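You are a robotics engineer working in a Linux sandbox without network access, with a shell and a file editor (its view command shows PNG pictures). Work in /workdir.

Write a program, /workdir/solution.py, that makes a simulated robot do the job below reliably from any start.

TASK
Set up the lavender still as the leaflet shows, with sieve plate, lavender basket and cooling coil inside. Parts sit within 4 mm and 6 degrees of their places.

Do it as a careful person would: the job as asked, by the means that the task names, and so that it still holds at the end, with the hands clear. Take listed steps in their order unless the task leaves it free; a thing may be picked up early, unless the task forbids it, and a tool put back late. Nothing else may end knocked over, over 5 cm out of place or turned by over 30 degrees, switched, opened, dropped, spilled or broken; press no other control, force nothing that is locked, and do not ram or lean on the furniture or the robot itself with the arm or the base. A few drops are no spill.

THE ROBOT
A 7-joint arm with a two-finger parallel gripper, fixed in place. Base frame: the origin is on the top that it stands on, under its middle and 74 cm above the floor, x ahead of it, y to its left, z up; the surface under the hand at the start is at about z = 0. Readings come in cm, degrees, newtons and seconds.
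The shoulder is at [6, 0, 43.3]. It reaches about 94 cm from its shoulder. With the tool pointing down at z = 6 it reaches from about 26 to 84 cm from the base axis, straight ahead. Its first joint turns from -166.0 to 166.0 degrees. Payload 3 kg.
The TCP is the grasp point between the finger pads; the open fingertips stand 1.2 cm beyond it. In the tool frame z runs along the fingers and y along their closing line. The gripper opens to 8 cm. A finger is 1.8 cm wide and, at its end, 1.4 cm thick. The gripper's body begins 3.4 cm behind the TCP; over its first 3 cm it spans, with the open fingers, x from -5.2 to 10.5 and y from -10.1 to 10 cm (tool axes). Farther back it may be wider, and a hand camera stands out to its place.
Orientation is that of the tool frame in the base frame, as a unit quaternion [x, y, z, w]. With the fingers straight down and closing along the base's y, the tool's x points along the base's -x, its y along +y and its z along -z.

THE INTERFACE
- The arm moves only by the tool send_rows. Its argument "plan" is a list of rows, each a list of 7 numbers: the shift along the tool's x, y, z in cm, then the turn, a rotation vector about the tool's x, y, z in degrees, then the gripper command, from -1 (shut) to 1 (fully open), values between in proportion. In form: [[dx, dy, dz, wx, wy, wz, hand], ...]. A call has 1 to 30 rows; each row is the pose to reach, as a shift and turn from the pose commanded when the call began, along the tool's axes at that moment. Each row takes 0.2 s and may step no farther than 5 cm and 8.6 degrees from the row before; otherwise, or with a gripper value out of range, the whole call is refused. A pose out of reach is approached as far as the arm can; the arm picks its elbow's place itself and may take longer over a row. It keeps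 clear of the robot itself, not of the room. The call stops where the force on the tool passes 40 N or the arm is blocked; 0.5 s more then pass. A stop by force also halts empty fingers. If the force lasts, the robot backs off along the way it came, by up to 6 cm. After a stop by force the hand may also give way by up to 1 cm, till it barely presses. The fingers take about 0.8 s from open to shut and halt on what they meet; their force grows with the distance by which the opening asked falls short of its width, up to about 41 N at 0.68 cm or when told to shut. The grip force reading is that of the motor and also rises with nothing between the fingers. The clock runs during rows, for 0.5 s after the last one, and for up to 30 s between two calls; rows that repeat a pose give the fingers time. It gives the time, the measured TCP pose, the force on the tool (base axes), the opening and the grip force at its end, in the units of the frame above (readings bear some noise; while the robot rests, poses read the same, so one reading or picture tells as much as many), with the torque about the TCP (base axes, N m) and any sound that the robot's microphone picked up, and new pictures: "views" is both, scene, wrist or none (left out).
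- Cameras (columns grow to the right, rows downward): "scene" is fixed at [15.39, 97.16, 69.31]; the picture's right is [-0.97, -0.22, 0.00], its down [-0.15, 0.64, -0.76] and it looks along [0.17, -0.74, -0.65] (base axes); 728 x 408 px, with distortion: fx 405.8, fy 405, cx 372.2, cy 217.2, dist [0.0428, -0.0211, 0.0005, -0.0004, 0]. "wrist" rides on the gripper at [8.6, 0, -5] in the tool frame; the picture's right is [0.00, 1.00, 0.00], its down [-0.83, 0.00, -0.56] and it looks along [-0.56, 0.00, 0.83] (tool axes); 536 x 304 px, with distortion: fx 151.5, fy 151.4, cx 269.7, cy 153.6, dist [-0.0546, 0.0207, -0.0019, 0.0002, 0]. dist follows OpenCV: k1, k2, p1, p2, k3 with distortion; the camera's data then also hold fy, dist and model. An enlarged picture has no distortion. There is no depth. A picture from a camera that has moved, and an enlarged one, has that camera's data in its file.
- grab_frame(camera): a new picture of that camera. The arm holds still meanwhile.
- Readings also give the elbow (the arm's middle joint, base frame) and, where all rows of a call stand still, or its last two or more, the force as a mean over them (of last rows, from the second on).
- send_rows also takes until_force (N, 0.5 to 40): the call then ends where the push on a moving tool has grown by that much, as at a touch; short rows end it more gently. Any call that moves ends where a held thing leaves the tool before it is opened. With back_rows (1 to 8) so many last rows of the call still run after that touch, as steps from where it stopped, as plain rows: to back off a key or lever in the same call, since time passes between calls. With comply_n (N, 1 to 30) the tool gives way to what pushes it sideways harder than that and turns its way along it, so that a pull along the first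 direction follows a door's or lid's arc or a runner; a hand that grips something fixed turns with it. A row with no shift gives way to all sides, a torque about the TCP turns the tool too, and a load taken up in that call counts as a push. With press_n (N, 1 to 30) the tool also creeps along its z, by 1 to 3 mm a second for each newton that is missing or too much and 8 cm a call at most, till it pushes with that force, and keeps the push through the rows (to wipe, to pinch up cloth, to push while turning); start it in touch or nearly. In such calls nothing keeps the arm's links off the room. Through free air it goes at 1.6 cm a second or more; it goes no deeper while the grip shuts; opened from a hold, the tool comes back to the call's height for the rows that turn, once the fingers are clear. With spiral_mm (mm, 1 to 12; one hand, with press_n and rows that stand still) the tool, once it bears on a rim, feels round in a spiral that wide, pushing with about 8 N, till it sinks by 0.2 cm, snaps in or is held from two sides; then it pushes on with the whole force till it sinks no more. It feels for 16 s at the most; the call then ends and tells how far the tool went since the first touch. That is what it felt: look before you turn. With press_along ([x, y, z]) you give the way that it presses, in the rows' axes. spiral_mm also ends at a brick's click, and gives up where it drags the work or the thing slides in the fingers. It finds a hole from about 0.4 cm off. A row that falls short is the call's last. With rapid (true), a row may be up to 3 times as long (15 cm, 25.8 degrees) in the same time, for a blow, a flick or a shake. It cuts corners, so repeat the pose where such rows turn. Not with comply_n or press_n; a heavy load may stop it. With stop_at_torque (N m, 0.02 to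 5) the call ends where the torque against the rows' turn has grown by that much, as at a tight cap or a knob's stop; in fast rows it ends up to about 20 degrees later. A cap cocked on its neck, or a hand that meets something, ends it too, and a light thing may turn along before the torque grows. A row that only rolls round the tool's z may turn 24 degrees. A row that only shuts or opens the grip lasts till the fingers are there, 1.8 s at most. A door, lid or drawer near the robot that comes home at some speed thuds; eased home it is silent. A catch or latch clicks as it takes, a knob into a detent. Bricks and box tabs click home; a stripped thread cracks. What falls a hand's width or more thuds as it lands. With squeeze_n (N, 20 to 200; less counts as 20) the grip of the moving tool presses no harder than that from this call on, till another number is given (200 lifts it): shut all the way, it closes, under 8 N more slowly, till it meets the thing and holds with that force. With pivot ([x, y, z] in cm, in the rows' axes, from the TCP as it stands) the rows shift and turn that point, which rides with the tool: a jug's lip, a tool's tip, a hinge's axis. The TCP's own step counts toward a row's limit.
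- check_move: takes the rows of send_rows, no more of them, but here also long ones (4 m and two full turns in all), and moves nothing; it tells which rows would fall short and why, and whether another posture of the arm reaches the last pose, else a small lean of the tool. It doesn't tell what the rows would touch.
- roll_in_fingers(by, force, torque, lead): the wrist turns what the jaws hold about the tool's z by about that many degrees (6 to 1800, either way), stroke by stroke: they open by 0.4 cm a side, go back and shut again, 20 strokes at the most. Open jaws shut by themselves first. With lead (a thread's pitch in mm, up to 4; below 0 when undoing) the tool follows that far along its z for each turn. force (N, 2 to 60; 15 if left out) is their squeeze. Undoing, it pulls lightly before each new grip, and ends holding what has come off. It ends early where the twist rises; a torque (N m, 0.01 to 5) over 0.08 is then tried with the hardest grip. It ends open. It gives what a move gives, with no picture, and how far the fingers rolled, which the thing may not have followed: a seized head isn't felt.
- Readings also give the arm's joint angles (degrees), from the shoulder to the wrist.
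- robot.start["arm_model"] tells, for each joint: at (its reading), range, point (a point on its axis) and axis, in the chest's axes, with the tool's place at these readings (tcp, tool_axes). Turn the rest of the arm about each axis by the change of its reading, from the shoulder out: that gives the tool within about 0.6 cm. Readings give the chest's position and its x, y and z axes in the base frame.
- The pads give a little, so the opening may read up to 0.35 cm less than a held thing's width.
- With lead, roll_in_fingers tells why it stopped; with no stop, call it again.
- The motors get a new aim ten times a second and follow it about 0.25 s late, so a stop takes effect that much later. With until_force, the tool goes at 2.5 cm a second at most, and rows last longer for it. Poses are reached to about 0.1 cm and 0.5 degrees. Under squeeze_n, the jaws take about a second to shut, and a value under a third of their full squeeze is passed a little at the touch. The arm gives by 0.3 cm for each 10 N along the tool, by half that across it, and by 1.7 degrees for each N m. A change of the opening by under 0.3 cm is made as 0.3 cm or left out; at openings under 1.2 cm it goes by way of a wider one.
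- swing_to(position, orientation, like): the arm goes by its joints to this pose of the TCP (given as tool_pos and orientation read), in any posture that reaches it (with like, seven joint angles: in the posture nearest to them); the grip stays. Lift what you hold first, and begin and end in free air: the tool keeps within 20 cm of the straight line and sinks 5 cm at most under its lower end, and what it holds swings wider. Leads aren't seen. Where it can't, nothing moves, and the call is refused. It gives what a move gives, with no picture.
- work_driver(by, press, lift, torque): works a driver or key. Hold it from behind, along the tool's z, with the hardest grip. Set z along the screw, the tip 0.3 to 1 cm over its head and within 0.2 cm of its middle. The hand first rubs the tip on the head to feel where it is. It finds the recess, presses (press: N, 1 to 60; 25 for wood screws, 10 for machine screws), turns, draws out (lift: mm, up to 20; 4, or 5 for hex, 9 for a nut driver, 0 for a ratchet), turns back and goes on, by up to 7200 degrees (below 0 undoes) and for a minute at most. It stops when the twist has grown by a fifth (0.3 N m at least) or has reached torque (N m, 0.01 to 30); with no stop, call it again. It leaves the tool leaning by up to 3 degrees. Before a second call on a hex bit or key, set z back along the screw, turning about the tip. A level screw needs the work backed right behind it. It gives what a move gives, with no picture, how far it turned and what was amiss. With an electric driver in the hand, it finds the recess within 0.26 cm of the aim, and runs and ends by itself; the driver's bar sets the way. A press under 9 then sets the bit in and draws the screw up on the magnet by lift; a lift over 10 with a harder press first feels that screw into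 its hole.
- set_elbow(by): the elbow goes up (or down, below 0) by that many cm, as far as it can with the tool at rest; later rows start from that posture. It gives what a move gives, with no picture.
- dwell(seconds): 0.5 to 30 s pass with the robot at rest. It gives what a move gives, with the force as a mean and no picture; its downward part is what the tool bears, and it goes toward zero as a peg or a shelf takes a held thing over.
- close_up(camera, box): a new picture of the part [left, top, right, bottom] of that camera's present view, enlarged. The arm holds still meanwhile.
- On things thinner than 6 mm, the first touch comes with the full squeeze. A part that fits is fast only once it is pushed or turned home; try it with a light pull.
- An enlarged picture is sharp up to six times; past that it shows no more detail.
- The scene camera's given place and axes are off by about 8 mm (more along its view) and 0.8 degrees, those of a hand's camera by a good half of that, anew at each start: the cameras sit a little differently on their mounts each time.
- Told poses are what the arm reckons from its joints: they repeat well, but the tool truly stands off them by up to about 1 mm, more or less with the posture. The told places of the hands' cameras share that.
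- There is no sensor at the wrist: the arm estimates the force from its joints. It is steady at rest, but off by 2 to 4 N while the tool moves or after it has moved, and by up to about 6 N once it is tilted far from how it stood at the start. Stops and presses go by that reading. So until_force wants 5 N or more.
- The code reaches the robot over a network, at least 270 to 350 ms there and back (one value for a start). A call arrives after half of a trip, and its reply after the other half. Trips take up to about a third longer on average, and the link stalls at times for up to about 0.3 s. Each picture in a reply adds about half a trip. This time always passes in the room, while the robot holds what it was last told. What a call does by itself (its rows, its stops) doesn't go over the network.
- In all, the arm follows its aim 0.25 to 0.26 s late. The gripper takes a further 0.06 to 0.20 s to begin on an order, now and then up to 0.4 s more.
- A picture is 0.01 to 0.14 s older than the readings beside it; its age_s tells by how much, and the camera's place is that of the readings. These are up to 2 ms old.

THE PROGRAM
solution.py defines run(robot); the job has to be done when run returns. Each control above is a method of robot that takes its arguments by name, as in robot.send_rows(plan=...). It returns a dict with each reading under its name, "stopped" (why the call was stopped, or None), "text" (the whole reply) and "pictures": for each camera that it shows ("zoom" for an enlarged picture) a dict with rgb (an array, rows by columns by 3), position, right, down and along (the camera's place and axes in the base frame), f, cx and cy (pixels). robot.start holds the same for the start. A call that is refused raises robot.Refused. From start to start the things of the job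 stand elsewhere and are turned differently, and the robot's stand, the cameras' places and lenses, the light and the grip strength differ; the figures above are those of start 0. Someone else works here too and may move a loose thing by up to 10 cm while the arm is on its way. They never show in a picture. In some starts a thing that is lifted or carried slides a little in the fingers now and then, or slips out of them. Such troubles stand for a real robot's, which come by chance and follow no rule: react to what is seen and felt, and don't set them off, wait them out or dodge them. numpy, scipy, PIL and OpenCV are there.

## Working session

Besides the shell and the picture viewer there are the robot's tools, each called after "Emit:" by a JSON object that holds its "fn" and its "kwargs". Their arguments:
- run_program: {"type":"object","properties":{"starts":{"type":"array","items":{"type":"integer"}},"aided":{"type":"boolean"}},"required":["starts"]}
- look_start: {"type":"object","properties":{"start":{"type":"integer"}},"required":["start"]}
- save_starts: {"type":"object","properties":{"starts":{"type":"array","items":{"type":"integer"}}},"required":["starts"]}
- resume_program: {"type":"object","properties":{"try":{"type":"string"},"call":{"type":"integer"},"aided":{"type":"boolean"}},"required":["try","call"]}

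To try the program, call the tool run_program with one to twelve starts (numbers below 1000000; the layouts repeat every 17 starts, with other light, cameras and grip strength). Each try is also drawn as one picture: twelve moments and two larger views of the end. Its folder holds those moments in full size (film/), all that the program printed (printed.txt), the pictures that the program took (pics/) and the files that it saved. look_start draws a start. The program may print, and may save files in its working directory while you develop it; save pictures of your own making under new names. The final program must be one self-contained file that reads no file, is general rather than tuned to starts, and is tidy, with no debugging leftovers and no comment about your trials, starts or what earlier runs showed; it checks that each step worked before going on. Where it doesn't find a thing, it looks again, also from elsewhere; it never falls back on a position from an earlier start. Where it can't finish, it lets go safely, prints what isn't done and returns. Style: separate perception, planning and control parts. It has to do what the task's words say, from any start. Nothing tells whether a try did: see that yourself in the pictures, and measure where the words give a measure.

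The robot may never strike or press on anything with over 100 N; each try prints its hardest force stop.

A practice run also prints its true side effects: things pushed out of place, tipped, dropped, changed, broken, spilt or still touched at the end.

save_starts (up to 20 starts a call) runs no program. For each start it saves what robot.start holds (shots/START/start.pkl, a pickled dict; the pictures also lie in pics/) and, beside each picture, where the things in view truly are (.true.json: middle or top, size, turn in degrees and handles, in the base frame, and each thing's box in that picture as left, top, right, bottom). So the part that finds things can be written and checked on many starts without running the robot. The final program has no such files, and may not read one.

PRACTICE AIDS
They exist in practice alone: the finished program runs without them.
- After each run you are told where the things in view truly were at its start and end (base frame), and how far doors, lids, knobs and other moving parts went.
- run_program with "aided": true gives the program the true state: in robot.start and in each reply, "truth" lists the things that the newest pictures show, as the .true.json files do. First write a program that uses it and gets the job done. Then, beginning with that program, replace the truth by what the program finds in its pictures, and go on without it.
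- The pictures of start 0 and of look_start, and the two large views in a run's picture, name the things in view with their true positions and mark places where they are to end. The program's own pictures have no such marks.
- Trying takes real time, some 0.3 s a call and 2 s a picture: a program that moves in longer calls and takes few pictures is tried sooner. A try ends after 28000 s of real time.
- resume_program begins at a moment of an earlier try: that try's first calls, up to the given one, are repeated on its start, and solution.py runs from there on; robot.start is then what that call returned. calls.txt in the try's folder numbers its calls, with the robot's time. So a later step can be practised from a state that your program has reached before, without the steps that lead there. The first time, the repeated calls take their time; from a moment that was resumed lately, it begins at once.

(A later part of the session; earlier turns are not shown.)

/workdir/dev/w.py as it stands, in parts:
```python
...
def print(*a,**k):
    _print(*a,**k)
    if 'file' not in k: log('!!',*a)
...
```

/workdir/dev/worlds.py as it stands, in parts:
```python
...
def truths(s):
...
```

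```bash
cd /workdir && cat src/i_arm.py src/j_scout.py
```

```text
# ======================================================================
# Control: the arm and the gripper
# ======================================================================

class Trouble(Exception):
    """A step did not go as planned."""


class Blocked(Trouble):
    """The hand cannot get where it was to go."""


class Lost(Trouble):
    """The part is not where it was thought to be."""


class Slipped(Lost):
    """The held part has left the fingers."""


class Arm:
    """Moves the robot and keeps its latest readings."""

    ROW_TIME, MOST_ROWS = 0.2, 30
    HOP = np.array([45, 40, 45, 45, 60, 45, 100])

    def __init__(self, robot):
        self.robot, self.kinematics = robot, Kinematics(robot.start)
        self.asked, self.held_width = FULL_OPENING, None
        self.read(robot.start)

    def read(self, reply):
        self.tool = frame(reply["tool_pos"], Rotation.from_quat(reply["orientation"]).as_matrix())
        self.joints, self.opening = np.array(reply["joint angles"], float), float(reply["gripper_width"])
        self.force = np.array(reply["force"], float)
        if self.held_width is not None and (self.opening < self.held_width - min(0.6 * self.held_width, 1.2)
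                                            or "left the tool" in str(reply["stopped"])):
            self.held_width = None
            raise Slipped("the part has left the fingers")
        return reply["stopped"]

    def rows_to(self, target, count):
        """Rows that lead straight from the measured pose to the target."""
        steps = [between(np.eye(4), inverse(self.tool) @ target, (k + 1) / count) for k in range(count)]
        return [[*map(float, T[:3, 3]), *map(float, vector_of(T[:3, :3])), self.asked / 4 - 1] for T in steps]

    def slide(self, target, speed=2.5, touch=12.0):
        """Move in a straight line, in cm a second, till the push grows by `touch`. Tells whether the way was free."""
        while True:
            distance, angle = gap(self.tool, target)
            count = max(1, math.ceil(max(distance / speed, angle / (5 * speed)) / self.ROW_TIME))
            guard = {} if touch is None else {"until_force": touch}
            if self.read(self.robot.send_rows(plan=self.rows_to(target, count)[:self.MOST_ROWS], views="none", **guard)):
                return False
            left, askew = gap(self.tool, target)
            if count <= self.MOST_ROWS:
                return left < 0.6 and askew < 2.5
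            if left + askew / 5 > distance + angle / 5 - speed:
                return False

    def can_slide(self, target):
        """Ask the robot whether it would get there in a straight line."""
        return "every row is in reach" in self.robot.check_move(plan=self.rows_to(target, 1))["text"]

    def feel_in(self, force):
        """Bear down on a rim and feel round for the way in."""
        self.read(self.robot.send_rows(plan=self.rows_to(self.tool, 5), press_n=force, spiral_mm=4,
                                       press_along=(-self.tool[2, :3]).tolist(), views="none"))

    def swing(self, joints, halvings=2):
        """Go straight in the joints, in hops that the robot takes as they are."""
        hops = math.ceil(np.max(np.abs(joints - self.joints) / self.HOP) - 1e-6)
        for posture in np.linspace(self.joints, joints, max(hops, 1) + 1)[1:]:
            self.hop(posture, halvings)

    def hop(self, joints, halvings):
        tool = self.kinematics.tool(joints)
        try:
            reply = self.robot.swing_to(position=tool[:3, 3].tolist(), like=joints.tolist(),
                                        orientation=Rotation.from_matrix(tool[:3, :3]).as_quat().tolist())
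        except self.robot.Refused as refusal:
            if not halvings:
                raise Blocked(f"a swing was refused: {refusal}") from None
            self.hop((self.joints + joints) / 2, halvings - 1)
            self.hop(joints, halvings - 1)
            return
        stopped = self.read(reply)
        if stopped:
            raise Blocked(f"a swing was stopped: {stopped}")

    def fingers(self, opening, **options):
        self.asked = float(opening)
        self.read(self.robot.send_rows(plan=self.rows_to(self.tool, 1), views="none", **options))

    def open(self, opening):
        self.held_width = None
        if abs(opening - self.asked) > 0.05:
            self.fingers(opening)

    def grip(self, width, squeeze):
        """Shut the fingers; tells whether they hold something of about this width."""
        self.fingers(0.0, squeeze_n=squeeze)
        if abs(self.opening - width) < 0.45:
            self.held_width = self.opening
        return self.held_width is not None


class Eyes:
    """Takes enlarged pictures with the hand camera."""

    SHARPNESS = 22.0  # pixels to a centimetre

    def __init__(self, robot, arm, optics):
        self.robot, self.arm, self.optics = robot, arm, optics
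        picture = robot.start["pictures"]["wrist"]
        self.lens = inverse(arm.tool) @ View(picture, optics, arm.tool, arm.opening).told
        self.matrix = np.array([[picture["f"], 0, picture["cx"]], [0, picture["fy"], picture["cy"]], [0, 0, 1.0]])
        self.distortion, self.size = np.array(picture["dist"], float), np.array(picture["rgb"].shape[1::-1])

    def tile(self, middle=(0.5, 0.5), zoom=1.0):
        """The piece of the picture round `middle`, which is given in shares of its width and height."""
        corner = np.clip(np.subtract(middle, 0.5 / zoom), 0, 1 - 1 / zoom)
        box = (np.array([corner, corner + 1 / zoom]) * self.size).round().astype(int).ravel().tolist()
        picture = self.robot.close_up(camera="wrist", box=box)["pictures"]["zoom"]
        return View(picture, self.optics, self.arm.tool, self.arm.opening)

    def on(self, points, margin=1.0):
        """A view that takes in the points with a margin."""
        seen = apply(inverse(self.arm.tool @ self.lens @ self.optics.mount), points)
        seen[:, 2] = np.maximum(seen[:, 2], np.maximum(np.abs(seen[:, 0]) / 2, np.abs(seen[:, 1]) / 1.2))
        pixels = cv2.projectPoints(seen, np.zeros(3), np.zeros(3), self.matrix, self.distortion)[0][:, 0]
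        scale = self.matrix[0, 0] / np.linalg.norm(seen.mean(axis=0))
        low, high = pixels.min(axis=0) - margin * scale, pixels.max(axis=0) + margin * scale
        low, high = np.clip([low, high], 0, self.size)
        nearest = self.matrix[0, 0] / np.linalg.norm(seen, axis=1).min()
        zoom = min(self.SHARPNESS / max(scale, nearest / 1.25), *(self.size / np.maximum(high - low, 1)))
        return self.tile((low + high) / 2 / self.size, np.clip(zoom, 1, 6))
# ======================================================================
# Control: getting about, and finding things
# ======================================================================

def corners_of(*things):
    return np.concatenate([apply(thing.pose, thing.kind.body.corners) for thing in things])


class Scout:
    """Takes the hand through free air, and keeps the scene up to date."""

    SURVEY_HEIGHT, SURVEY_RADIUS = 42.0, 45.0
    SWEEP = ((-18, (0.25, 0.55)), (18, (0.35,)))  # the hand's tilt and the tiles' heights, stop by stop

    def __init__(self, robot):
        self.arm, self.scene = Arm(robot), Scene(Optics())
        self.eyes = Eyes(robot, self.arm, self.scene.optics)
        self.failed = []  # tool poses that turned out to be blocked

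    def planner(self, *without):
        return Planner(self.arm.kinematics, self.scene.things(*without), self.arm.joints, self.failed)

    def travel(self, joints, part=None, load=None):
        """Swing to a posture, with the part that is held and its points."""
        space = Space(self.arm.kinematics, self.scene.things(part))
        path = Router(space, self.arm.joints, self.arm.opening, load).path(joints)
        if path is None:
            raise Blocked("there is no free way for the arm")
        for posture in path:
            self.arm.swing(posture)

    def sweep(self, offset=0.0):
        """Views of the whole table from above."""
        arm, views = self.arm, []
        if arm.tool[2, 3] < self.SURVEY_HEIGHT and self.scene.stand.pose is None:
            arm.slide(moved(arm.tool, UP * (self.SURVEY_HEIGHT - arm.tool[2, 3])), 10, None)
        bearings = np.arange(-105, 96, 20)[::-1 if arm.tool[1, 3] > 0 else 1] + offset
        for bearing, (tilt, heights) in zip(bearings, itertools.cycle(self.SWEEP)):
            spot = arm.kinematics.shoulder * (1, 1, 0) + level(bearing) * self.SURVEY_RADIUS + UP * self.SURVEY_HEIGHT
            self.travel(arm.kinematics.best(tool_down(spot, bearing, tilt), arm.kinematics.strain))
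            views += [self.eyes.tile((0.5, height), 2) for height in heights]
        return views

    def survey(self):
        """Find everything, sweeping the table anew if need be; then learn how the camera sits."""
        views = []
        for offset in (0, 10, -10):
            views += self.sweep(offset)
            self.scene.optics.balance(views)
            self.scene.survey(views)
            if not self.scene.missing():
                break
        if self.scene.stand.pose is None:
            raise Trouble("the stand is not to be seen")
        stand, search = self.scene.stand, self.scene.search(views, self.scene.stand)
        self.scene.optics.calibrate(views + self.views_round(stand, (30, 20, 30, 20)), stand, search.screens)
        for thing in self.scene.things(stand):
            if thing.kind is not WALL:
                self.scene.refit(views, thing)

    def views_round(self, thing, distances, margin=1.0):
        """Views of a thing from as many sides as there are distances, as far as the hand can get there."""
        views = []
        for k, distance in enumerate(distances):
            yaw = heading(thing.middle) + (k + 0.5) * 360 / len(distances) - 180
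            joints = self.planner().lookout(thing.middle, distance, yaw + np.arange(-30, 31, 15))
            if joints is not None:
                with contextlib.suppress(Blocked):
                    self.travel(joints)
                    self.arm.open(FULL_OPENING)
                    views.append(self.eyes.on(corners_of(thing), margin))
        return views

    def find(self, part):
        """Look for a part where it should be, then round that place, then all over the table; tells if it is found."""
        scene = self.scene
        if part.pose is not None:
            if self.verify(part, [part.pose]):
                return True
            views = self.views_round(part, (38, 38, 38), 18.0)
            scene.refresh(views, scene.loose_near(part, 25.0))
            if self.verify(part, self.likeliest(scene.guesses(views, part, part.middle, 25.0))):
                return True
        for offset in (10, -10):
            part.pose = None
            if self.verify(part, self.likeliest(scene.guesses(self.sweep(offset), part, np.zeros(3), 88.0))):
                return True
        return False

    @staticmethod
    def likeliest(guesses):
        return [guess.pose for guess in guesses[:3] if guess.score > FAINT]

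    def verify(self, part, poses):
        """Look closely at these places in turn, till the part is seen at one of them."""
        before = part.pose
        for part.pose in poses:
            if self.scene.examine(self.views_round(part, (23, 23, 23), 5.0), part):
                return True
        part.pose = before
        return False
```

```bash
cd /workdir && cat src/k_job.py dev/w.py dev/cfg.py dev/ed.py dev/sum.sh dev/sl.py dev/p1.py dev/common.py dev/worlds.py
```

```text
# ======================================================================
# Control: the job
# ======================================================================

class Assembler:
    """Takes the parts one by one to their seats."""

    SQUEEZE = 45.0
    ATTEMPTS = 10

    def __init__(self, robot):
        self.scout = Scout(robot)
        self.arm, self.eyes, self.scene = self.scout.arm, self.scout.eyes, self.scout.scene
        self.grasp = self.intended = None  # how the part sits in the fingers, and how it was meant to
        self.aim = None  # the tool pose that the hand is making for
        self.way_out = []  # tool poses that lead back to free air

    def assemble(self):
        self.scout.survey()
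        for part in self.scene.parts:
            try:
                self.install(part)
            except Trouble:
                self.let_go(part)
                raise
        self.inspect()

    def install(self, part):
        """Seat a part; after a mishap, look what has become of it and try anew."""
        lost = part.pose is None
        self.scout.failed.clear()
        for _ in range(self.ATTEMPTS):
            try:
                self.back_out()
                if lost and not self.scout.find(part):
                    break
                lost = False
                if not part.seated:
                    if self.grasp is None:
                        self.pick(part)
                    self.place(part)
                if part.seated:
                    return
            except Trouble as trouble:
                print(f"{part.name}: {trouble}")
                lost = lost or isinstance(trouble, Lost)
                if isinstance(trouble, Slipped):
                    self.note_fall(part)
                elif isinstance(trouble, Blocked) and self.aim is not None:
                    self.scout.failed.append(self.aim)
        raise Trouble(f"the {part.name} " + ("is not to be seen" if lost else "could not be seated"))

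    def note_fall(self, part):
        """Expect a part that has left the fingers right below them."""
        part.pose, self.grasp = self.arm.tool @ inverse(self.grasp.tool), None
        seat = part.kind.spun(self.scene.seat_of(part), part.pose)
        drop = corners_of(part)[:, 2].min() - ground_under(part.middle, self.scene.things())
        part.pose = seat if math.dist(part.pose[:2, 3], seat[:2, 3]) < 2.5 else moved(part.pose, -UP * drop)

    def back_out(self):
        while self.way_out:
            if not close(self.arm.tool, self.way_out[0], 0.15, 1.0):
                self.arm.slide(self.way_out[0], touch=20.0)
            self.way_out.pop(0)

    def creep(self, target):
        """Slide to a tool pose, and stop at a touch."""
        if not close(self.arm.tool, target, 0.06, 0.5):
            reachable = close(self.arm.tool, target, 1.0, 3.0) or self.arm.can_slide(target)
            if not (reachable and self.arm.slide(target, touch=9.0)):
                raise Blocked("the hand's way is blocked")

    # ---- picking ----

    def plan(self, part):
        """A plan that takes the part to its seat, or else to a place where it can be taken anew."""
        planner, kind, depth = self.scout.planner(part), part.kind, self.scene.depth_of(part)
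        plan = (planner.transfer(kind, part.pose, depth, [(self.scene.seat_of(part), kind.depth)])
                or planner.transfer(kind, part.pose, depth, self.parking(planner, part)))
        if plan is None:
            raise Lost("there is no way to take it as it seems to lie")
        return plan

    def parking(self, planner, part):
        holes = [(hole, HOLE_DEPTH) for hole in self.scene.holes_for(part.kind)]
        return holes + planner.parking(part.kind, part.middle)

    def approach(self, part):
        """Bring the hand over the part, planning anew as long as things there are found to have moved."""
        for _ in range(4):
            plan, near = self.plan(part), self.scene.loose_near(part, 25.0)
            before = {thing: thing.pose for thing in [part, *near]}
            self.aim = plan.pick.pose @ plan.grasp.tool
            self.scout.travel(plan.pick.joints)
            self.arm.open(plan.pick.opening)
            wide = self.eyes.tile()
            self.scene.refresh([wide], near)
            if self.scene.refit([self.eyes.on(corners_of(part), 2.0)], part) < PLAUSIBLE:
                if not self.scene.follow([wide], part):
                    raise Lost("it is not where it was")
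            elif all(thing.kind.alike(thing.pose, pose, 0.7, 6) for thing, pose in before.items()):
                return plan
        raise Trouble("things keep moving")

    def pick(self, part):
        plan = self.approach(part)
        grasp, visit, route = plan.grasp, plan.pick, plan.pick.route

        def spot(offset):
            return moved(part.kind.spun(part.pose, visit.pose) @ grasp.tool, offset)

        self.way_out = [spot(route.empty)]
        self.creep(spot(route.mouth))
        seen = part.pose
        if self.scene.refit([self.eyes.on(corners_of(part))], part) < FAINT or not part.kind.alike(seen, part.pose, 0.7, 6):
            raise Trouble("it is not under the hand")
        self.way_out = [spot(route.mouth), spot(route.empty)]
        self.creep(spot(route.mouth))
        self.creep(spot(0))
        if not self.arm.grip(grasp.width, self.SQUEEZE):
            self.arm.open(visit.opening)
            raise Blocked("the fingers did not get hold of it")
        self.grasp = self.intended = grasp
        self.way_out = [spot(route.mouth), spot(route.loaded)]
        self.back_out()

    # ---- placing ----

    def observe(self, part, supports=(), expected=0.4):
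        """Measure how the part sits in the fingers, and where the things are that it is to stand on.

        Tells whether the first of those things is seen."""
        scene, tool = self.scene, self.arm.tool
        part.pose = tool @ inverse(self.grasp.tool)
        mouths = [corners[corners[:, 2] > corners[:, 2].max() - 3] for corners in map(corners_of, supports)
                  if np.ptp(corners[:, :2], axis=0).max() < 20]
        if supports:
            mouths.append(apply(scene.seat_of(part), part.kind.body.corners))
        views = [self.eyes.on(np.concatenate([corners_of(part), *mouths]))]
        find = scene.search(views, part).in_hand(part.kind, part.pose, tool, expected)
        if find.score < min(expected, PLAUSIBLE):
            wide = scene.search([self.eyes.tile()], part).swung(part.kind, part.pose, tool)
            find = simplest_of([find, wide], 0.8)
        part.pose = find.pose
        self.grasp = self.grasp._replace(tool=inverse(part.pose) @ tool)
        return all([scene.touch_up(views, thing) for thing in supports][:1])

    def place(self, part):
        """Set the held part in its seat; where the grasp is not fit for that, put it down to take it anew."""
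        self.observe(part)
        goals = [(self.scene.seat_of(part), part.kind.depth)]
        visit = self.scout.planner(part).placing(part.kind, goals, self.grasp_for_planning())
        if visit is None:
            self.park(part)
            return
        self.insert(part, visit, self.scene.supports(part))
        if not self.scene.sits([self.eyes.on(corners_of(part), 2.0)], part):
            raise Lost("it is not clearly seen in its seat")

    def park(self, part):
        planner = self.scout.planner(part)
        visit = planner.placing(part.kind, self.parking(planner, part), self.grasp_for_planning())
        if visit is None:
            raise Trouble("there is no place to put it")
        self.insert(part, visit, [])

    def grasp_for_planning(self):
        """The grasp as it was meant, unless it has come out otherwise by more than the plans allow for."""
        return self.intended if close(self.grasp.tool, self.intended.tool, 0.35, 4) else self.grasp

    def insert(self, part, visit, supports):
        """Carry the part to its goal, line it up at the mouth, lower it and let go."""
        arm, scene, route = self.arm, self.scene, visit.route

        def spot(offset):
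            goal = scene.seat_of(part) if supports else visit.pose
            return moved(part.kind.spun(goal, visit.pose) @ self.grasp.tool, offset)

        self.aim = visit.pose @ self.grasp_for_planning().tool
        self.scout.travel(visit.joints, part, load_of(part.kind, self.grasp))
        planned = spot(0)
        if not self.observe(part, supports):
            scene.refresh([self.eyes.tile()], [scene.stand])
        if not close(planned, spot(0), 0.8, 6):
            raise Trouble("it has moved in the fingers, or its seat has")
        self.way_out = [spot(route.loaded)]
        self.creep(spot(route.loaded))
        self.creep(spot(route.mouth))
        self.way_out = [spot(route.mouth), spot(route.loaded)]
        for height in [visit.depth + 0.7] + [1.2] * (visit.depth > 3):
            for _ in range(3):
                self.creep(spot(UP * height))
                self.observe(part, supports, 0.0)
                if close(arm.tool, spot(UP * height), 0.12, 1.5):
                    break
        self.lower(part, spot)
        self.way_out = [moved(arm.tool, route.mouth), moved(arm.tool, route.empty)]
        arm.open(visit.opening)
        self.grasp = None
        self.back_out()

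    def lower(self, part, spot):
        """Lower the part till it bears on something; if that is not yet its seat, feel for the way in."""
        for push in (lambda: self.arm.slide(spot(UP * -0.35), 1.2, 8.0), lambda: self.arm.feel_in(14.0)):
            push()
            self.observe(part, expected=0.0)
            short = self.arm.tool[2, 3] - spot(0)[2, 3]
            if short < 0.35:
                return
        raise Blocked(f"it stopped {short:.1f} cm short of its seat")

    # ---- ending ----

    def inspect(self):
        """Look the still over from all sides; a part that shows there but not in its seat no longer counts as seated."""
        scene = self.scene
        views = self.scout.views_round(scene.named["short column"], (32, 32, 32), 14.0)
        for part in scene.parts:
            if scene.search(views, part).share_in_view(part.kind, part.pose) > 0.7:
                scene.sits(views, part)

    def let_go(self, part):
        """Put down what is held, and take the hand away."""
        with contextlib.suppress(Trouble):
            self.back_out()
            if self.grasp is not None:
                self.scout.failed.clear()
                self.park(part)
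        with contextlib.suppress(Trouble):
            if self.arm.held_width is not None:
                self.way_out.insert(0, self.arm.tool)
                self.arm.slide(moved(self.arm.tool, -UP * self.arm.tool[2, 3]), touch=8.0)
                self.arm.open(min(self.arm.opening + 1.2, FULL_OPENING))
            self.back_out()
            self.arm.slide(moved(self.arm.tool, UP * 6.0))


def run(robot):
    assembler = Assembler(robot)
    try:
        assembler.assemble()
    except (Trouble, robot.Refused) as trouble:
        print(f"Stopped: {trouble}.")
    undone = [part.name for part in assembler.scene.parts if not part.seated]
    print(f"Not in place: {', '.join(undone)}." if undone else "The still is set up.")
# ---------------- development wrapper: logs only ----------------
import pickle, time, traceback, os
np.set_printoptions(precision=2,suppress=True,linewidth=200)
LOGF=open('log.txt','w'); VIEWS=[]; T0=time.time()
def log(*a): print('%4d %4.0fs'%(PX.n,time.time()-T0),*a,file=LOGF,flush=True)
class Proxy:
    def __init__(s,r,start): s.r=r; s.start=start; s.Refused=r.Refused; s.n=0; s.truth={}; s.last=[]
    def __getattr__(s,name):
        f=getattr(s.r,name)
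        def call(**k):
            s.n+=1
            try: rep=f(**k)
            except s.r.Refused as e: log('REFUSED',name,str(e)[:150]); raise
            if rep.get('truth'):
                s.last=rep['truth']
                for t in rep['truth']: s.truth[t['name']]=t
            if rep.get('stopped'): log('  stop',name,str(rep['stopped']).replace('the force on the tool changed by as much as was asked','touch')[:60 if 'as was asked' not in str(rep['stopped']) else 26],rep.get('force'),rep.get('tool_pos'))
            for line in rep['text'].split('\n'):
                if line.startswith(('sound','heard')) : log('  ',line[:100])
            if name=='check_move' and 'every row' not in rep['text']: log('  check',rep['text'][:200])
            return rep
        return call
def err(t):
    c=[u for u in PX.last if u['name'].endswith(t.name)]
    if not c or t.pose is None: return '-'
    P=apply(t.pose,t.kind.body.corners); m=t.middle if abs(t.pose[2,2])<.99 or t.kind.period else (P.min(0)+P.max(0))/2
    u=min(c,key=lambda u:np.linalg.norm(m-u['centre']))
    return 'err%s tilt %.1f/%s'%((m-u['centre']).round(2),angle_between(t.pose[:3,2],UP),u['tilt'])+(' yaw%.1f'%wrap(heading(t.pose[:3,0])-u['yaw'],t.kind.period) if t.kind.period else '')
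def hook(cls,name,after=None,before=None):
    f=getattr(cls,name)
    def g(self,*a,**k):
        if before: before(self,*a,**k)
        t=time.time(); r=f(self,*a,**k)
        if after: after(self,r,time.time()-t,*a,**k)
        return r
    setattr(cls,name,g)
def snap(sc): return [(t.name,None if t.pose is None else t.pose.copy(),t.seated) for t in [sc.stand,*sc.parts,*sc.others]]
def on_tile(e,v,dt,*a,**k):
    if VIEWS: VIEWS[-1].setdefault('after',snap(A.scene))
    VIEWS.append(dict(n=PX.n,png=cv2.imencode('.png',v.rgb)[1],told=v.told,f=v.f,centre=v.centre,tool=v.tool,opening=e.arm.opening,mount=e.optics.mount,gain=e.optics.gain,before=snap(A.scene),truth=PX.last,joints=e.arm.joints))
hook(Eyes,'tile',on_tile)
FITS=[]
hook(Search,'fitted',lambda s,r,dt,*a,**k: FITS.append(int(100*r.score)))
def on_refit(sc,r,dt,views,t,*a):
    VIEWS[-1].setdefault('refit',[]).append((t.name,t.pose.copy(),r))
    if len(views)<4: log('    refit',t.name,'s%.2f'%r,err(t))
hook(Scene,'refit',on_refit)
hook(Scene,'touch_up',lambda sc,r,dt,v,t: log('    support',t.name,FITS[-1],err(t)))
hook(Scene,'move',None,lambda sc,t,p: log('  MOVED',t.name,'from',t.middle,'to',apply(p,t.kind.body.middle)))
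hook(Scene,'examine',lambda sc,r,dt,v,t: (VIEWS[-1].update(after=snap(sc)),log('  EXAMINE',t.name,r,len(v),'views best',max(FITS[-30:],default=0),t.middle,err(t),'%.0fs'%dt)),lambda *a: FITS.clear())
hook(Scene,'guesses',lambda sc,r,dt,v,t,c,rad: rad>10 and log('  GUESSES',t.name,rad,[('%.2f'%f.score,apply(f.pose,t.kind.body.middle).round().tolist()) for f in r[:3]],'%.0fs'%dt))
hook(Arm,'feel_in',lambda a,r,dt,f: log('  FEEL',a.tool[:3,3]),lambda a,f: log('  feel from',a.tool[:3,3]))
hook(Scene,'sits',lambda sc,r,dt,v,t: (VIEWS[-1].update(after=snap(sc)),log('  sits' if r else '  NOT SITS',FITS[-3:],err(t),'rel',t.pose[:3,3]-sc.seat_of(t)[:3,3])))
hook(Scene,'follow',lambda sc,r,dt,v,t,*a: log('  FOLLOW',t.name,r,t.middle,err(t),'%.0fs'%dt))
def on_obs(a,r,dt,part,sup=(),*x,**k):
    VIEWS[-1].update(after=snap(a.scene),held=part.name)
    d=inverse(a.intended.tool)@a.grasp.tool; e=''
    if sup or k:
        s=part.kind.spun(a.scene.seat_of(part),part.pose); e='toseat %s %.1f'%(part.pose[:3,3]-s[:3,3],gap(s,part.pose)[1])
    log('  held',FITS[:5],'shift',d[:3,3],vector_of(d[:3,:3]).round(1),err(part),e,'w%.2f'%a.arm.opening,'F',a.arm.force)
hook(Assembler,'observe',on_obs,lambda *a,**k: FITS.clear())
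def tilt_of(T): return angle_between(T[:3,2],-UP)
def on_plan(a,p,dt,part): log(' plan',part.name,'c%.1f(%.1f %.1f)'%(p.cost,p.pick.cost,p.place.cost),'grasp',p.grasp.tool[:3,3],'w',p.grasp.width,'tilts %.0f %.0f'%(tilt_of(p.pick.pose@p.grasp.tool),tilt_of(p.place.pose@p.grasp.tool)),'open',p.pick.opening,p.place.opening,'depth',p.pick.depth,p.place.depth,'%.0fs'%dt)
hook(Assembler,'plan',on_plan)
hook(Assembler,'insert',None,lambda a,part,v,s: log(' insert' if s else ' PARK',part.name,'c%.1f'%v.cost,v.pose[:3,3],'tilt %.0f'%tilt_of(v.pose@a.grasp.tool),v.joints.round()))
hook(Scout,'travel',lambda s,r,dt,j,*a: np.abs(s.arm.joints-j).max()>6 and log('  posture off',s.arm.joints-j))
hook(Scout,'find',None,lambda s,p: log(' FIND',p.name))
def on_survey(s,r,dt):
    sc=s.scene; m=sc.optics.mount; PX.last=list(PX.truth.values())
    log('survey mount',m[:3,3],vector_of(m[:3,:3]),'missing',[t.name for t in sc.missing()])
    for t in sc.things(): log('    ',t.name,t.middle,err(t))
hook(Scout,'survey',on_survey)
def before_install(a,part):
    pickle.dump(dict(start=PX.start,things=snap(a.scene),gain=a.scene.optics.gain,mount=a.scene.optics.mount,asked=a.arm.asked),open('state_%s.pkl'%part.name.replace(' ','_'),'wb'))
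    log('=====',part.name)
hook(Assembler,'install',None,before_install)
_print=print
def print(*a,**k):
    _print(*a,**k)
    if 'file' not in k: log('!!',*a)
KINDS={k.name:k for k in (PARTS_BOARD,LEAFLET,PLANT,PHIAL,WALL)}
RESUME=None; UNTIL=None
try: exec(open('/workdir/dev/cfg.py').read())
except OSError: pass
_run=run; _init=Assembler.__init__
def init(self,robot):
    global A
    A=self; _init(self,robot)
    if RESUME:
        sc=self.scene; sc.optics.gain,sc.optics.mount=S['gain'],S['mount']
        for n,p,seated in S['things']:
            if n in sc.named: sc.named[n].pose,sc.named[n].seated=p,seated
            else: sc.others.append(Thing(KINDS[n],p))
        self.arm.read(robot.dwell(seconds=0.5)); self.arm.asked=S['asked']; self.scout.survey=lambda: None
    f=self.install
    def inst(part):
        if part.name==UNTIL: raise KeyboardInterrupt
        if not part.seated: f(part)
    self.install=inst
Assembler.__init__=init
def run(robot):
    global PX,S
    if RESUME: S=pickle.load(open(RESUME,'rb'))
    PX=Proxy(robot,S['start'] if RESUME else {k:v for k,v in robot.start.items()})
    try: _run(PX)
    except KeyboardInterrupt: pass
    except Exception: print(traceback.format_exc()[-900:])
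    finally:
        if VIEWS: VIEWS[-1].setdefault('after',snap(A.scene))
        pickle.dump(VIEWS,open('views.pkl','wb'))

def edit(p,*pairs):
    p='/workdir/src/'+p if '/' not in p else p
    s=open(p).read()
    for a,b in pairs:
        assert s.count(a)==1,(p,a,s.count(a))
        s=s.replace(a,b)
    open(p,'w').write(s)
#!/bin/bash
# sum.sh RUN [START] : the notable lines of a run's log
for d in /workdir/runs/$(printf %03d $1)_start$2*; do echo "## $(basename $d)"; grep -E '!!|FOLLOW|MOVED|EXAMINE|GUESSES|FEEL|NOT SITS|FIND|PARK|REFUSED|check|posture off|sound|heard|survey' $d/log.txt | cut -c1-170; tail -1 $d/log.txt | cut -c1-12; done
import re,glob,sys,numpy as np
for f in sorted(g for r in sys.argv[1:] for g in glob.glob('/workdir/runs/%03d_start*/log.txt'%int(r))):
    last=None; out=[]
    for l in open(f):
        if ' plan ' in l: name=' '.join(l.split()[3:5]); last=np.zeros(6); g=re.search(r'grasp \[(.*?)\] w (\S{1,4})\S* tilts (\S+) (\S+)',l); g='z%s w%s t%s,%s'%(g[1].split()[2],g[2],g[3],g[4])
        m=re.search(r'held \[(.*?)\] shift \[(.*?)\] \[(.*?)\]',l)
        if m:
            v=np.array((m[2]+' '+m[3]).split(),float); d=v-last; last=v
            if np.linalg.norm(d[:3])>.33 or np.abs(d[3:]).max()>7 and 'ring' not in name and 'thermo' not in name: out.append('  %s %s (%s) %s %s'%(l.split()[0],name[:12],g,d[:3].round(1),d[3:].round()))
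        if 'left the fingers' in l: out.append('  %s %s (%s) OUT'%(l.split()[0],name[:12],g))
    print(f.split('/')[3]); print('\n'.join(out[:7]))
from vv import *
START=pickle.load(open('/workdir/shots/0/start.pkl','rb'))
def world(s):
    sc=scene_of(pickle.load(open(f'/workdir/dev/w{s}.pkl','rb'))['things'])
    if s==1: sc.named['funnel'].pose=shift(18,-78.8)
    return sc
def tilt_of(T): return angle_between(T[:3,2],-UP)
if __name__=='__main__':
  K=Kinematics(START)
  for s in map(int,sys.argv[1:]):
    sc=world(s); q=np.array(START['joint angles'],float); out=[]; T0=time.time()
    for part in sc.parts:
      for attempt in range(3):
        t0=time.time(); k=part.kind; g=sc.seat_of(part); depth=sc.depth_of(part); P=Planner(K,sc.things(part),q); tag=''
        plan=P.transfer(k,part.pose,depth,[(g,k.depth)])
        if plan is None: tag='PARK '; plan=P.transfer(k,part.pose,depth,[(h,HOLE_DEPTH) for h in sc.holes_for(k)]+P.parking(k,part.middle))
        t1=time.time()
        if plan is None: out.append(k.name+' NOPLAN'); part.pose=g; break
        a=Router(Space(K,sc.things()),q,8,None).path(plan.pick.joints)
        low=K.nearest(moved(plan.pick.pose@plan.grasp.tool,plan.pick.route.loaded),plan.pick.joints)
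        b=Router(Space(K,sc.things(part)),low,plan.grasp.width,load_of(k,plan.grasp)).path(plan.place.joints)
        q=K.nearest(moved(plan.place.pose@plan.grasp.tool,plan.place.route.empty),plan.place.joints); part.pose=plan.place.pose
        if 'coil' in k.name or tag or not a or not b or plan.cost>6 or time.time()-t0>8: out.append('%s%s c%.0f(%.0f %.0f) t%.0f,%.0f p%s%s %.0f+%.0fs'%(tag,k.name.split()[-1][:6],plan.cost,plan.pick.cost,plan.place.cost,tilt_of(plan.pick.pose@plan.grasp.tool),tilt_of(plan.place.pose@plan.grasp.tool),len(a) if a else 'NONE',len(b) if b else 'NONE',t1-t0,time.time()-t1))
        if not tag: break
    print(s,'%.0fs'%(time.time()-T0),' | '.join(out),flush=True)
import os,sys,pickle,time,json; sys.path.insert(0,'/workdir/dev')
exec(open('/workdir/dev/head.py').read())
for _f in sorted(f[:-3] for f in os.listdir('/workdir/src')): exec(open(f'/workdir/src/{_f}.py').read())
from lg import load,bgr,mont
np.set_printoptions(precision=2,suppress=True,linewidth=170)
def overlay(view,outs,s=2,crop=True):
    im=cv2.resize(view.rgb[:,:,::-1],None,fx=s,fy=s,interpolation=cv2.INTER_CUBIC)
    for o in outs:
        for p,k in zip(o.pixels,o.support()):
            x,y=((p+.5)*s-.5).round().astype(int); im[max(y-(s>1),0):y+1,max(x-(s>1),0):x+1]=(0,255,0) if k>.3 else (255,0,255)
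    return im
class Opt:
    def __init__(s): s.mount=np.eye(4); s.gain=np.ones(3)
def mkview(e,o=None): return View(e['pic'],o or Opt(),frame(e['p'],e['R']),e['w'])
def truthof(L):
    T={}
    for e in L:
        for t in e['truth'] or []: T.setdefault(t['name'],t)
    return T
from common import *
import glob
def rundir(s): return glob.glob(f'/workdir/runs/01[12]_start{s}')[0]
def survey(s):
    L=pickle.load(open(rundir(s)+'/log.pkl','rb'))
    for e in L: e['pic']['rgb']=cv2.imdecode(e['pic']['png'],1)
    return L
def truths(s):
    T=[]
    def add(t):
        if not any(u['name']==t['name'] and np.linalg.norm(np.subtract(u['centre'],t['centre']))<2 for u in T): T.append(t)
    for e in pickle.load(open(rundir(s)+'/log.pkl','rb')):
        for t in e['truth'] or []: add(t)
    for d in glob.glob('/workdir/shots/*'):
        if int(os.path.basename(d))%17==s:
            for f in glob.glob(d+'/pics/*.true.json')+glob.glob(d+'/*.true.json'):
                j=json.load(open(f)); j=j if isinstance(j,list) else j.get('things',j)
                for t in j:
                    if t['name'] in ('lavender plant','oil phial','leaflet','parts board'): add(t)
    return T
if __name__=='__main__':
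  for s in range(17):
    T=truths(s)
    print(s,[(t['name'][:9],t['centre'][:2],t['yaw']) for t in T if t['name'] in ('lavender plant','leaflet')],[(t['name'],t['centre'],t['yaw'],t['tilt'],t['size']) for t in T if t['tilt']>3])
KINDS={k.name:k for k in (STAND,*PARTS,PARTS_BOARD,LEAFLET,PLANT,PHIAL)}
def pose_of(t):
    """model pose from a truth entry (upright things only)"""
    c=np.array(t['centre'],float); k=KINDS[t['name']]; z0=t['foot_top_z'][0]
    T=frame([c[0],c[1],0])@turn(z=t['yaw'])
    if t['tilt']>3: return None
    if 'ring' in k.name: return T@shift(y=-0.7,z=z0)
    if k.name=='swan neck': return T@shift(x=-8,z=z0)
    if k.name=='parts board': return T@shift(x=-8,y=3.5)
    if k.name in('leaflet','still stand','lavender plant'): return T
    return T@shift(z=z0)
KINDS['still stand']=STAND
```

```bash
cd /workdir/dev
cat top.py; cat vv.py | head -40; export OMP_NUM_THREADS=1; python3 - <<'E'
from worlds import *
for s in range(17):
    T=truths(s); P=np.array([t['centre'][:2] for t in T if t['name'] not in('leaflet','lavender plant','oil phial')])
    print(s,'x',P[:,0].min(),P[:,0].max(),'y',P[:,1].min(),P[:,1].max(),'r %.0f %.0f'%(np.hypot(*P.T).min(),np.hypot(*P.T).max()))
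E
python3 top.py 3 12
```

```text
from p1 import *
def top(sc,c,R=28,s=8):
    im=np.full((2*R*s,2*R*s,3),255,np.uint8)
    px=lambda P:np.stack([(c[1]-P[...,1]+R)*s,(c[0]-P[...,0]+R)*s],-1).astype(np.int32)
    for t in sorted(sc.things(),key=lambda t:t.kind.bulk.bounds[1][2]):
        for sh in t.kind.bulk.shapes:
            P=apply(t.pose@sh.at,sh.corners); cv2.polylines(im,[cv2.convexHull(px(P))],True,(0,0,255) if 'coil' in t.name else (90,90,90),1)
        cv2.putText(im,t.name.split()[-1],tuple(map(int,px(t.middle))),0,.4,(255,0,0),1)
    cv2.line(im,tuple(map(int,px(np.array(c)))),tuple(map(int,px(np.array(c)*.85))),(0,160,0),1)
    return im
if __name__=='__main__':
    ims=[]
    for s in map(int,sys.argv[1:]):
        sc=world(s); c=sc.named['cooling coil'].middle; print(s,c); ims.append(top(sc,c))
    mont(ims,3,'/workdir/v/a.png',1,sys.argv[1:])
from worlds import *
KINDS['wall']=WALL
def views_of(run,start=''):
    d=glob.glob(f'/workdir/runs/{run:03d}_start{start}*')[0]; return pickle.load(open(d+'/views.pkl','rb'))
def view_of(e,o=None):
    if o is None: o=Optics(); o.mount,o.gain=e['mount'],e['gain']
    T=e['told']; pic=dict(rgb=cv2.imdecode(e['png'],1),right=T[:3,0],down=T[:3,1],along=T[:3,2],position=T[:3,3],f=e['f'],cx=e['centre'][0],cy=e['centre'][1])
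    return View(pic,o,e['tool'],e['opening'])
def scene_of(snap,o=None):
    sc=Scene(o or Optics())
    for n,p,*seated in snap:
        if n in sc.named: sc.named[n].pose=p; sc.named[n].seated=bool(seated and seated[0])
        else: sc.others.append(Thing(KINDS[n],p))
    return sc
def draw(e,names,key='after',s=2):
    v=view_of(e); sc=scene_of(e[key]); outs=[]
    for t in sc.things():
        if any(n in t.name for n in names) and v.shows(t.middle,t.kind.body.reach):
            outs.append(Outline(v,v.camera,t.kind.body,t.pose,screens_before(v,t.middle,t.kind.body.reach,sc.search([v],t).screens)).match(2))
    return overlay(v,outs,s)
if __name__=='__main__':
    run,start=(sys.argv[1].split(':')+[''])[:2]; V={e['n']:e for e in views_of(int(run),start)}
    ns=[int(x) for x in sys.argv[3:]]; names=sys.argv[2].split(',')
    mont([draw(V[n],names) for n in ns],2 if len(ns)>1 else 1,'/workdir/v/a.png',1 if len(ns)<2 else 0.62,ns)
0 x -1.6 51.7 y -42.3 60.2 r 24 62
1 x 2.2 54.2 y -78.8 13.6 r 21 81
2 x 2.9 50.2 y -28.8 65.7 r 20 75
3 x 0.6 55.0 y -28.2 67.7 r 23 76
4 x 13.4 47.0 y -50.8 53.4 r 30 65
5 x -3.0 74.6 y -42.7 34.2 r 16 76
6 x 3.7 49.7 y -29.8 61.4 r 21 70
7 x -16.1 64.3 y -50.5 30.3 r 18 65
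8 x -13.9 71.2 y -47.6 31.9 r 18 74
9 x -11.0 68.8 y -53.3 32.2 r 23 69
10 x 11.1 48.9 y -39.4 58.5 r 24 72
11 x 4.7 53.2 y -39.1 58.2 r 28 67
12 x 12.7 54.8 y -23.9 69.8 r 24 78
13 x -11.8 70.2 y -45.3 25.9 r 18 71
14 x -2.4 51.4 y -30.7 66.5 r 25 79
15 x 13.4 52.4 y -38.2 64.4 r 29 72
16 x -10.1 70.1 y -52.6 34.2 r 24 71
3 [52.2  -8.4   2.21]
12 [49.37 -0.5   2.22]
```

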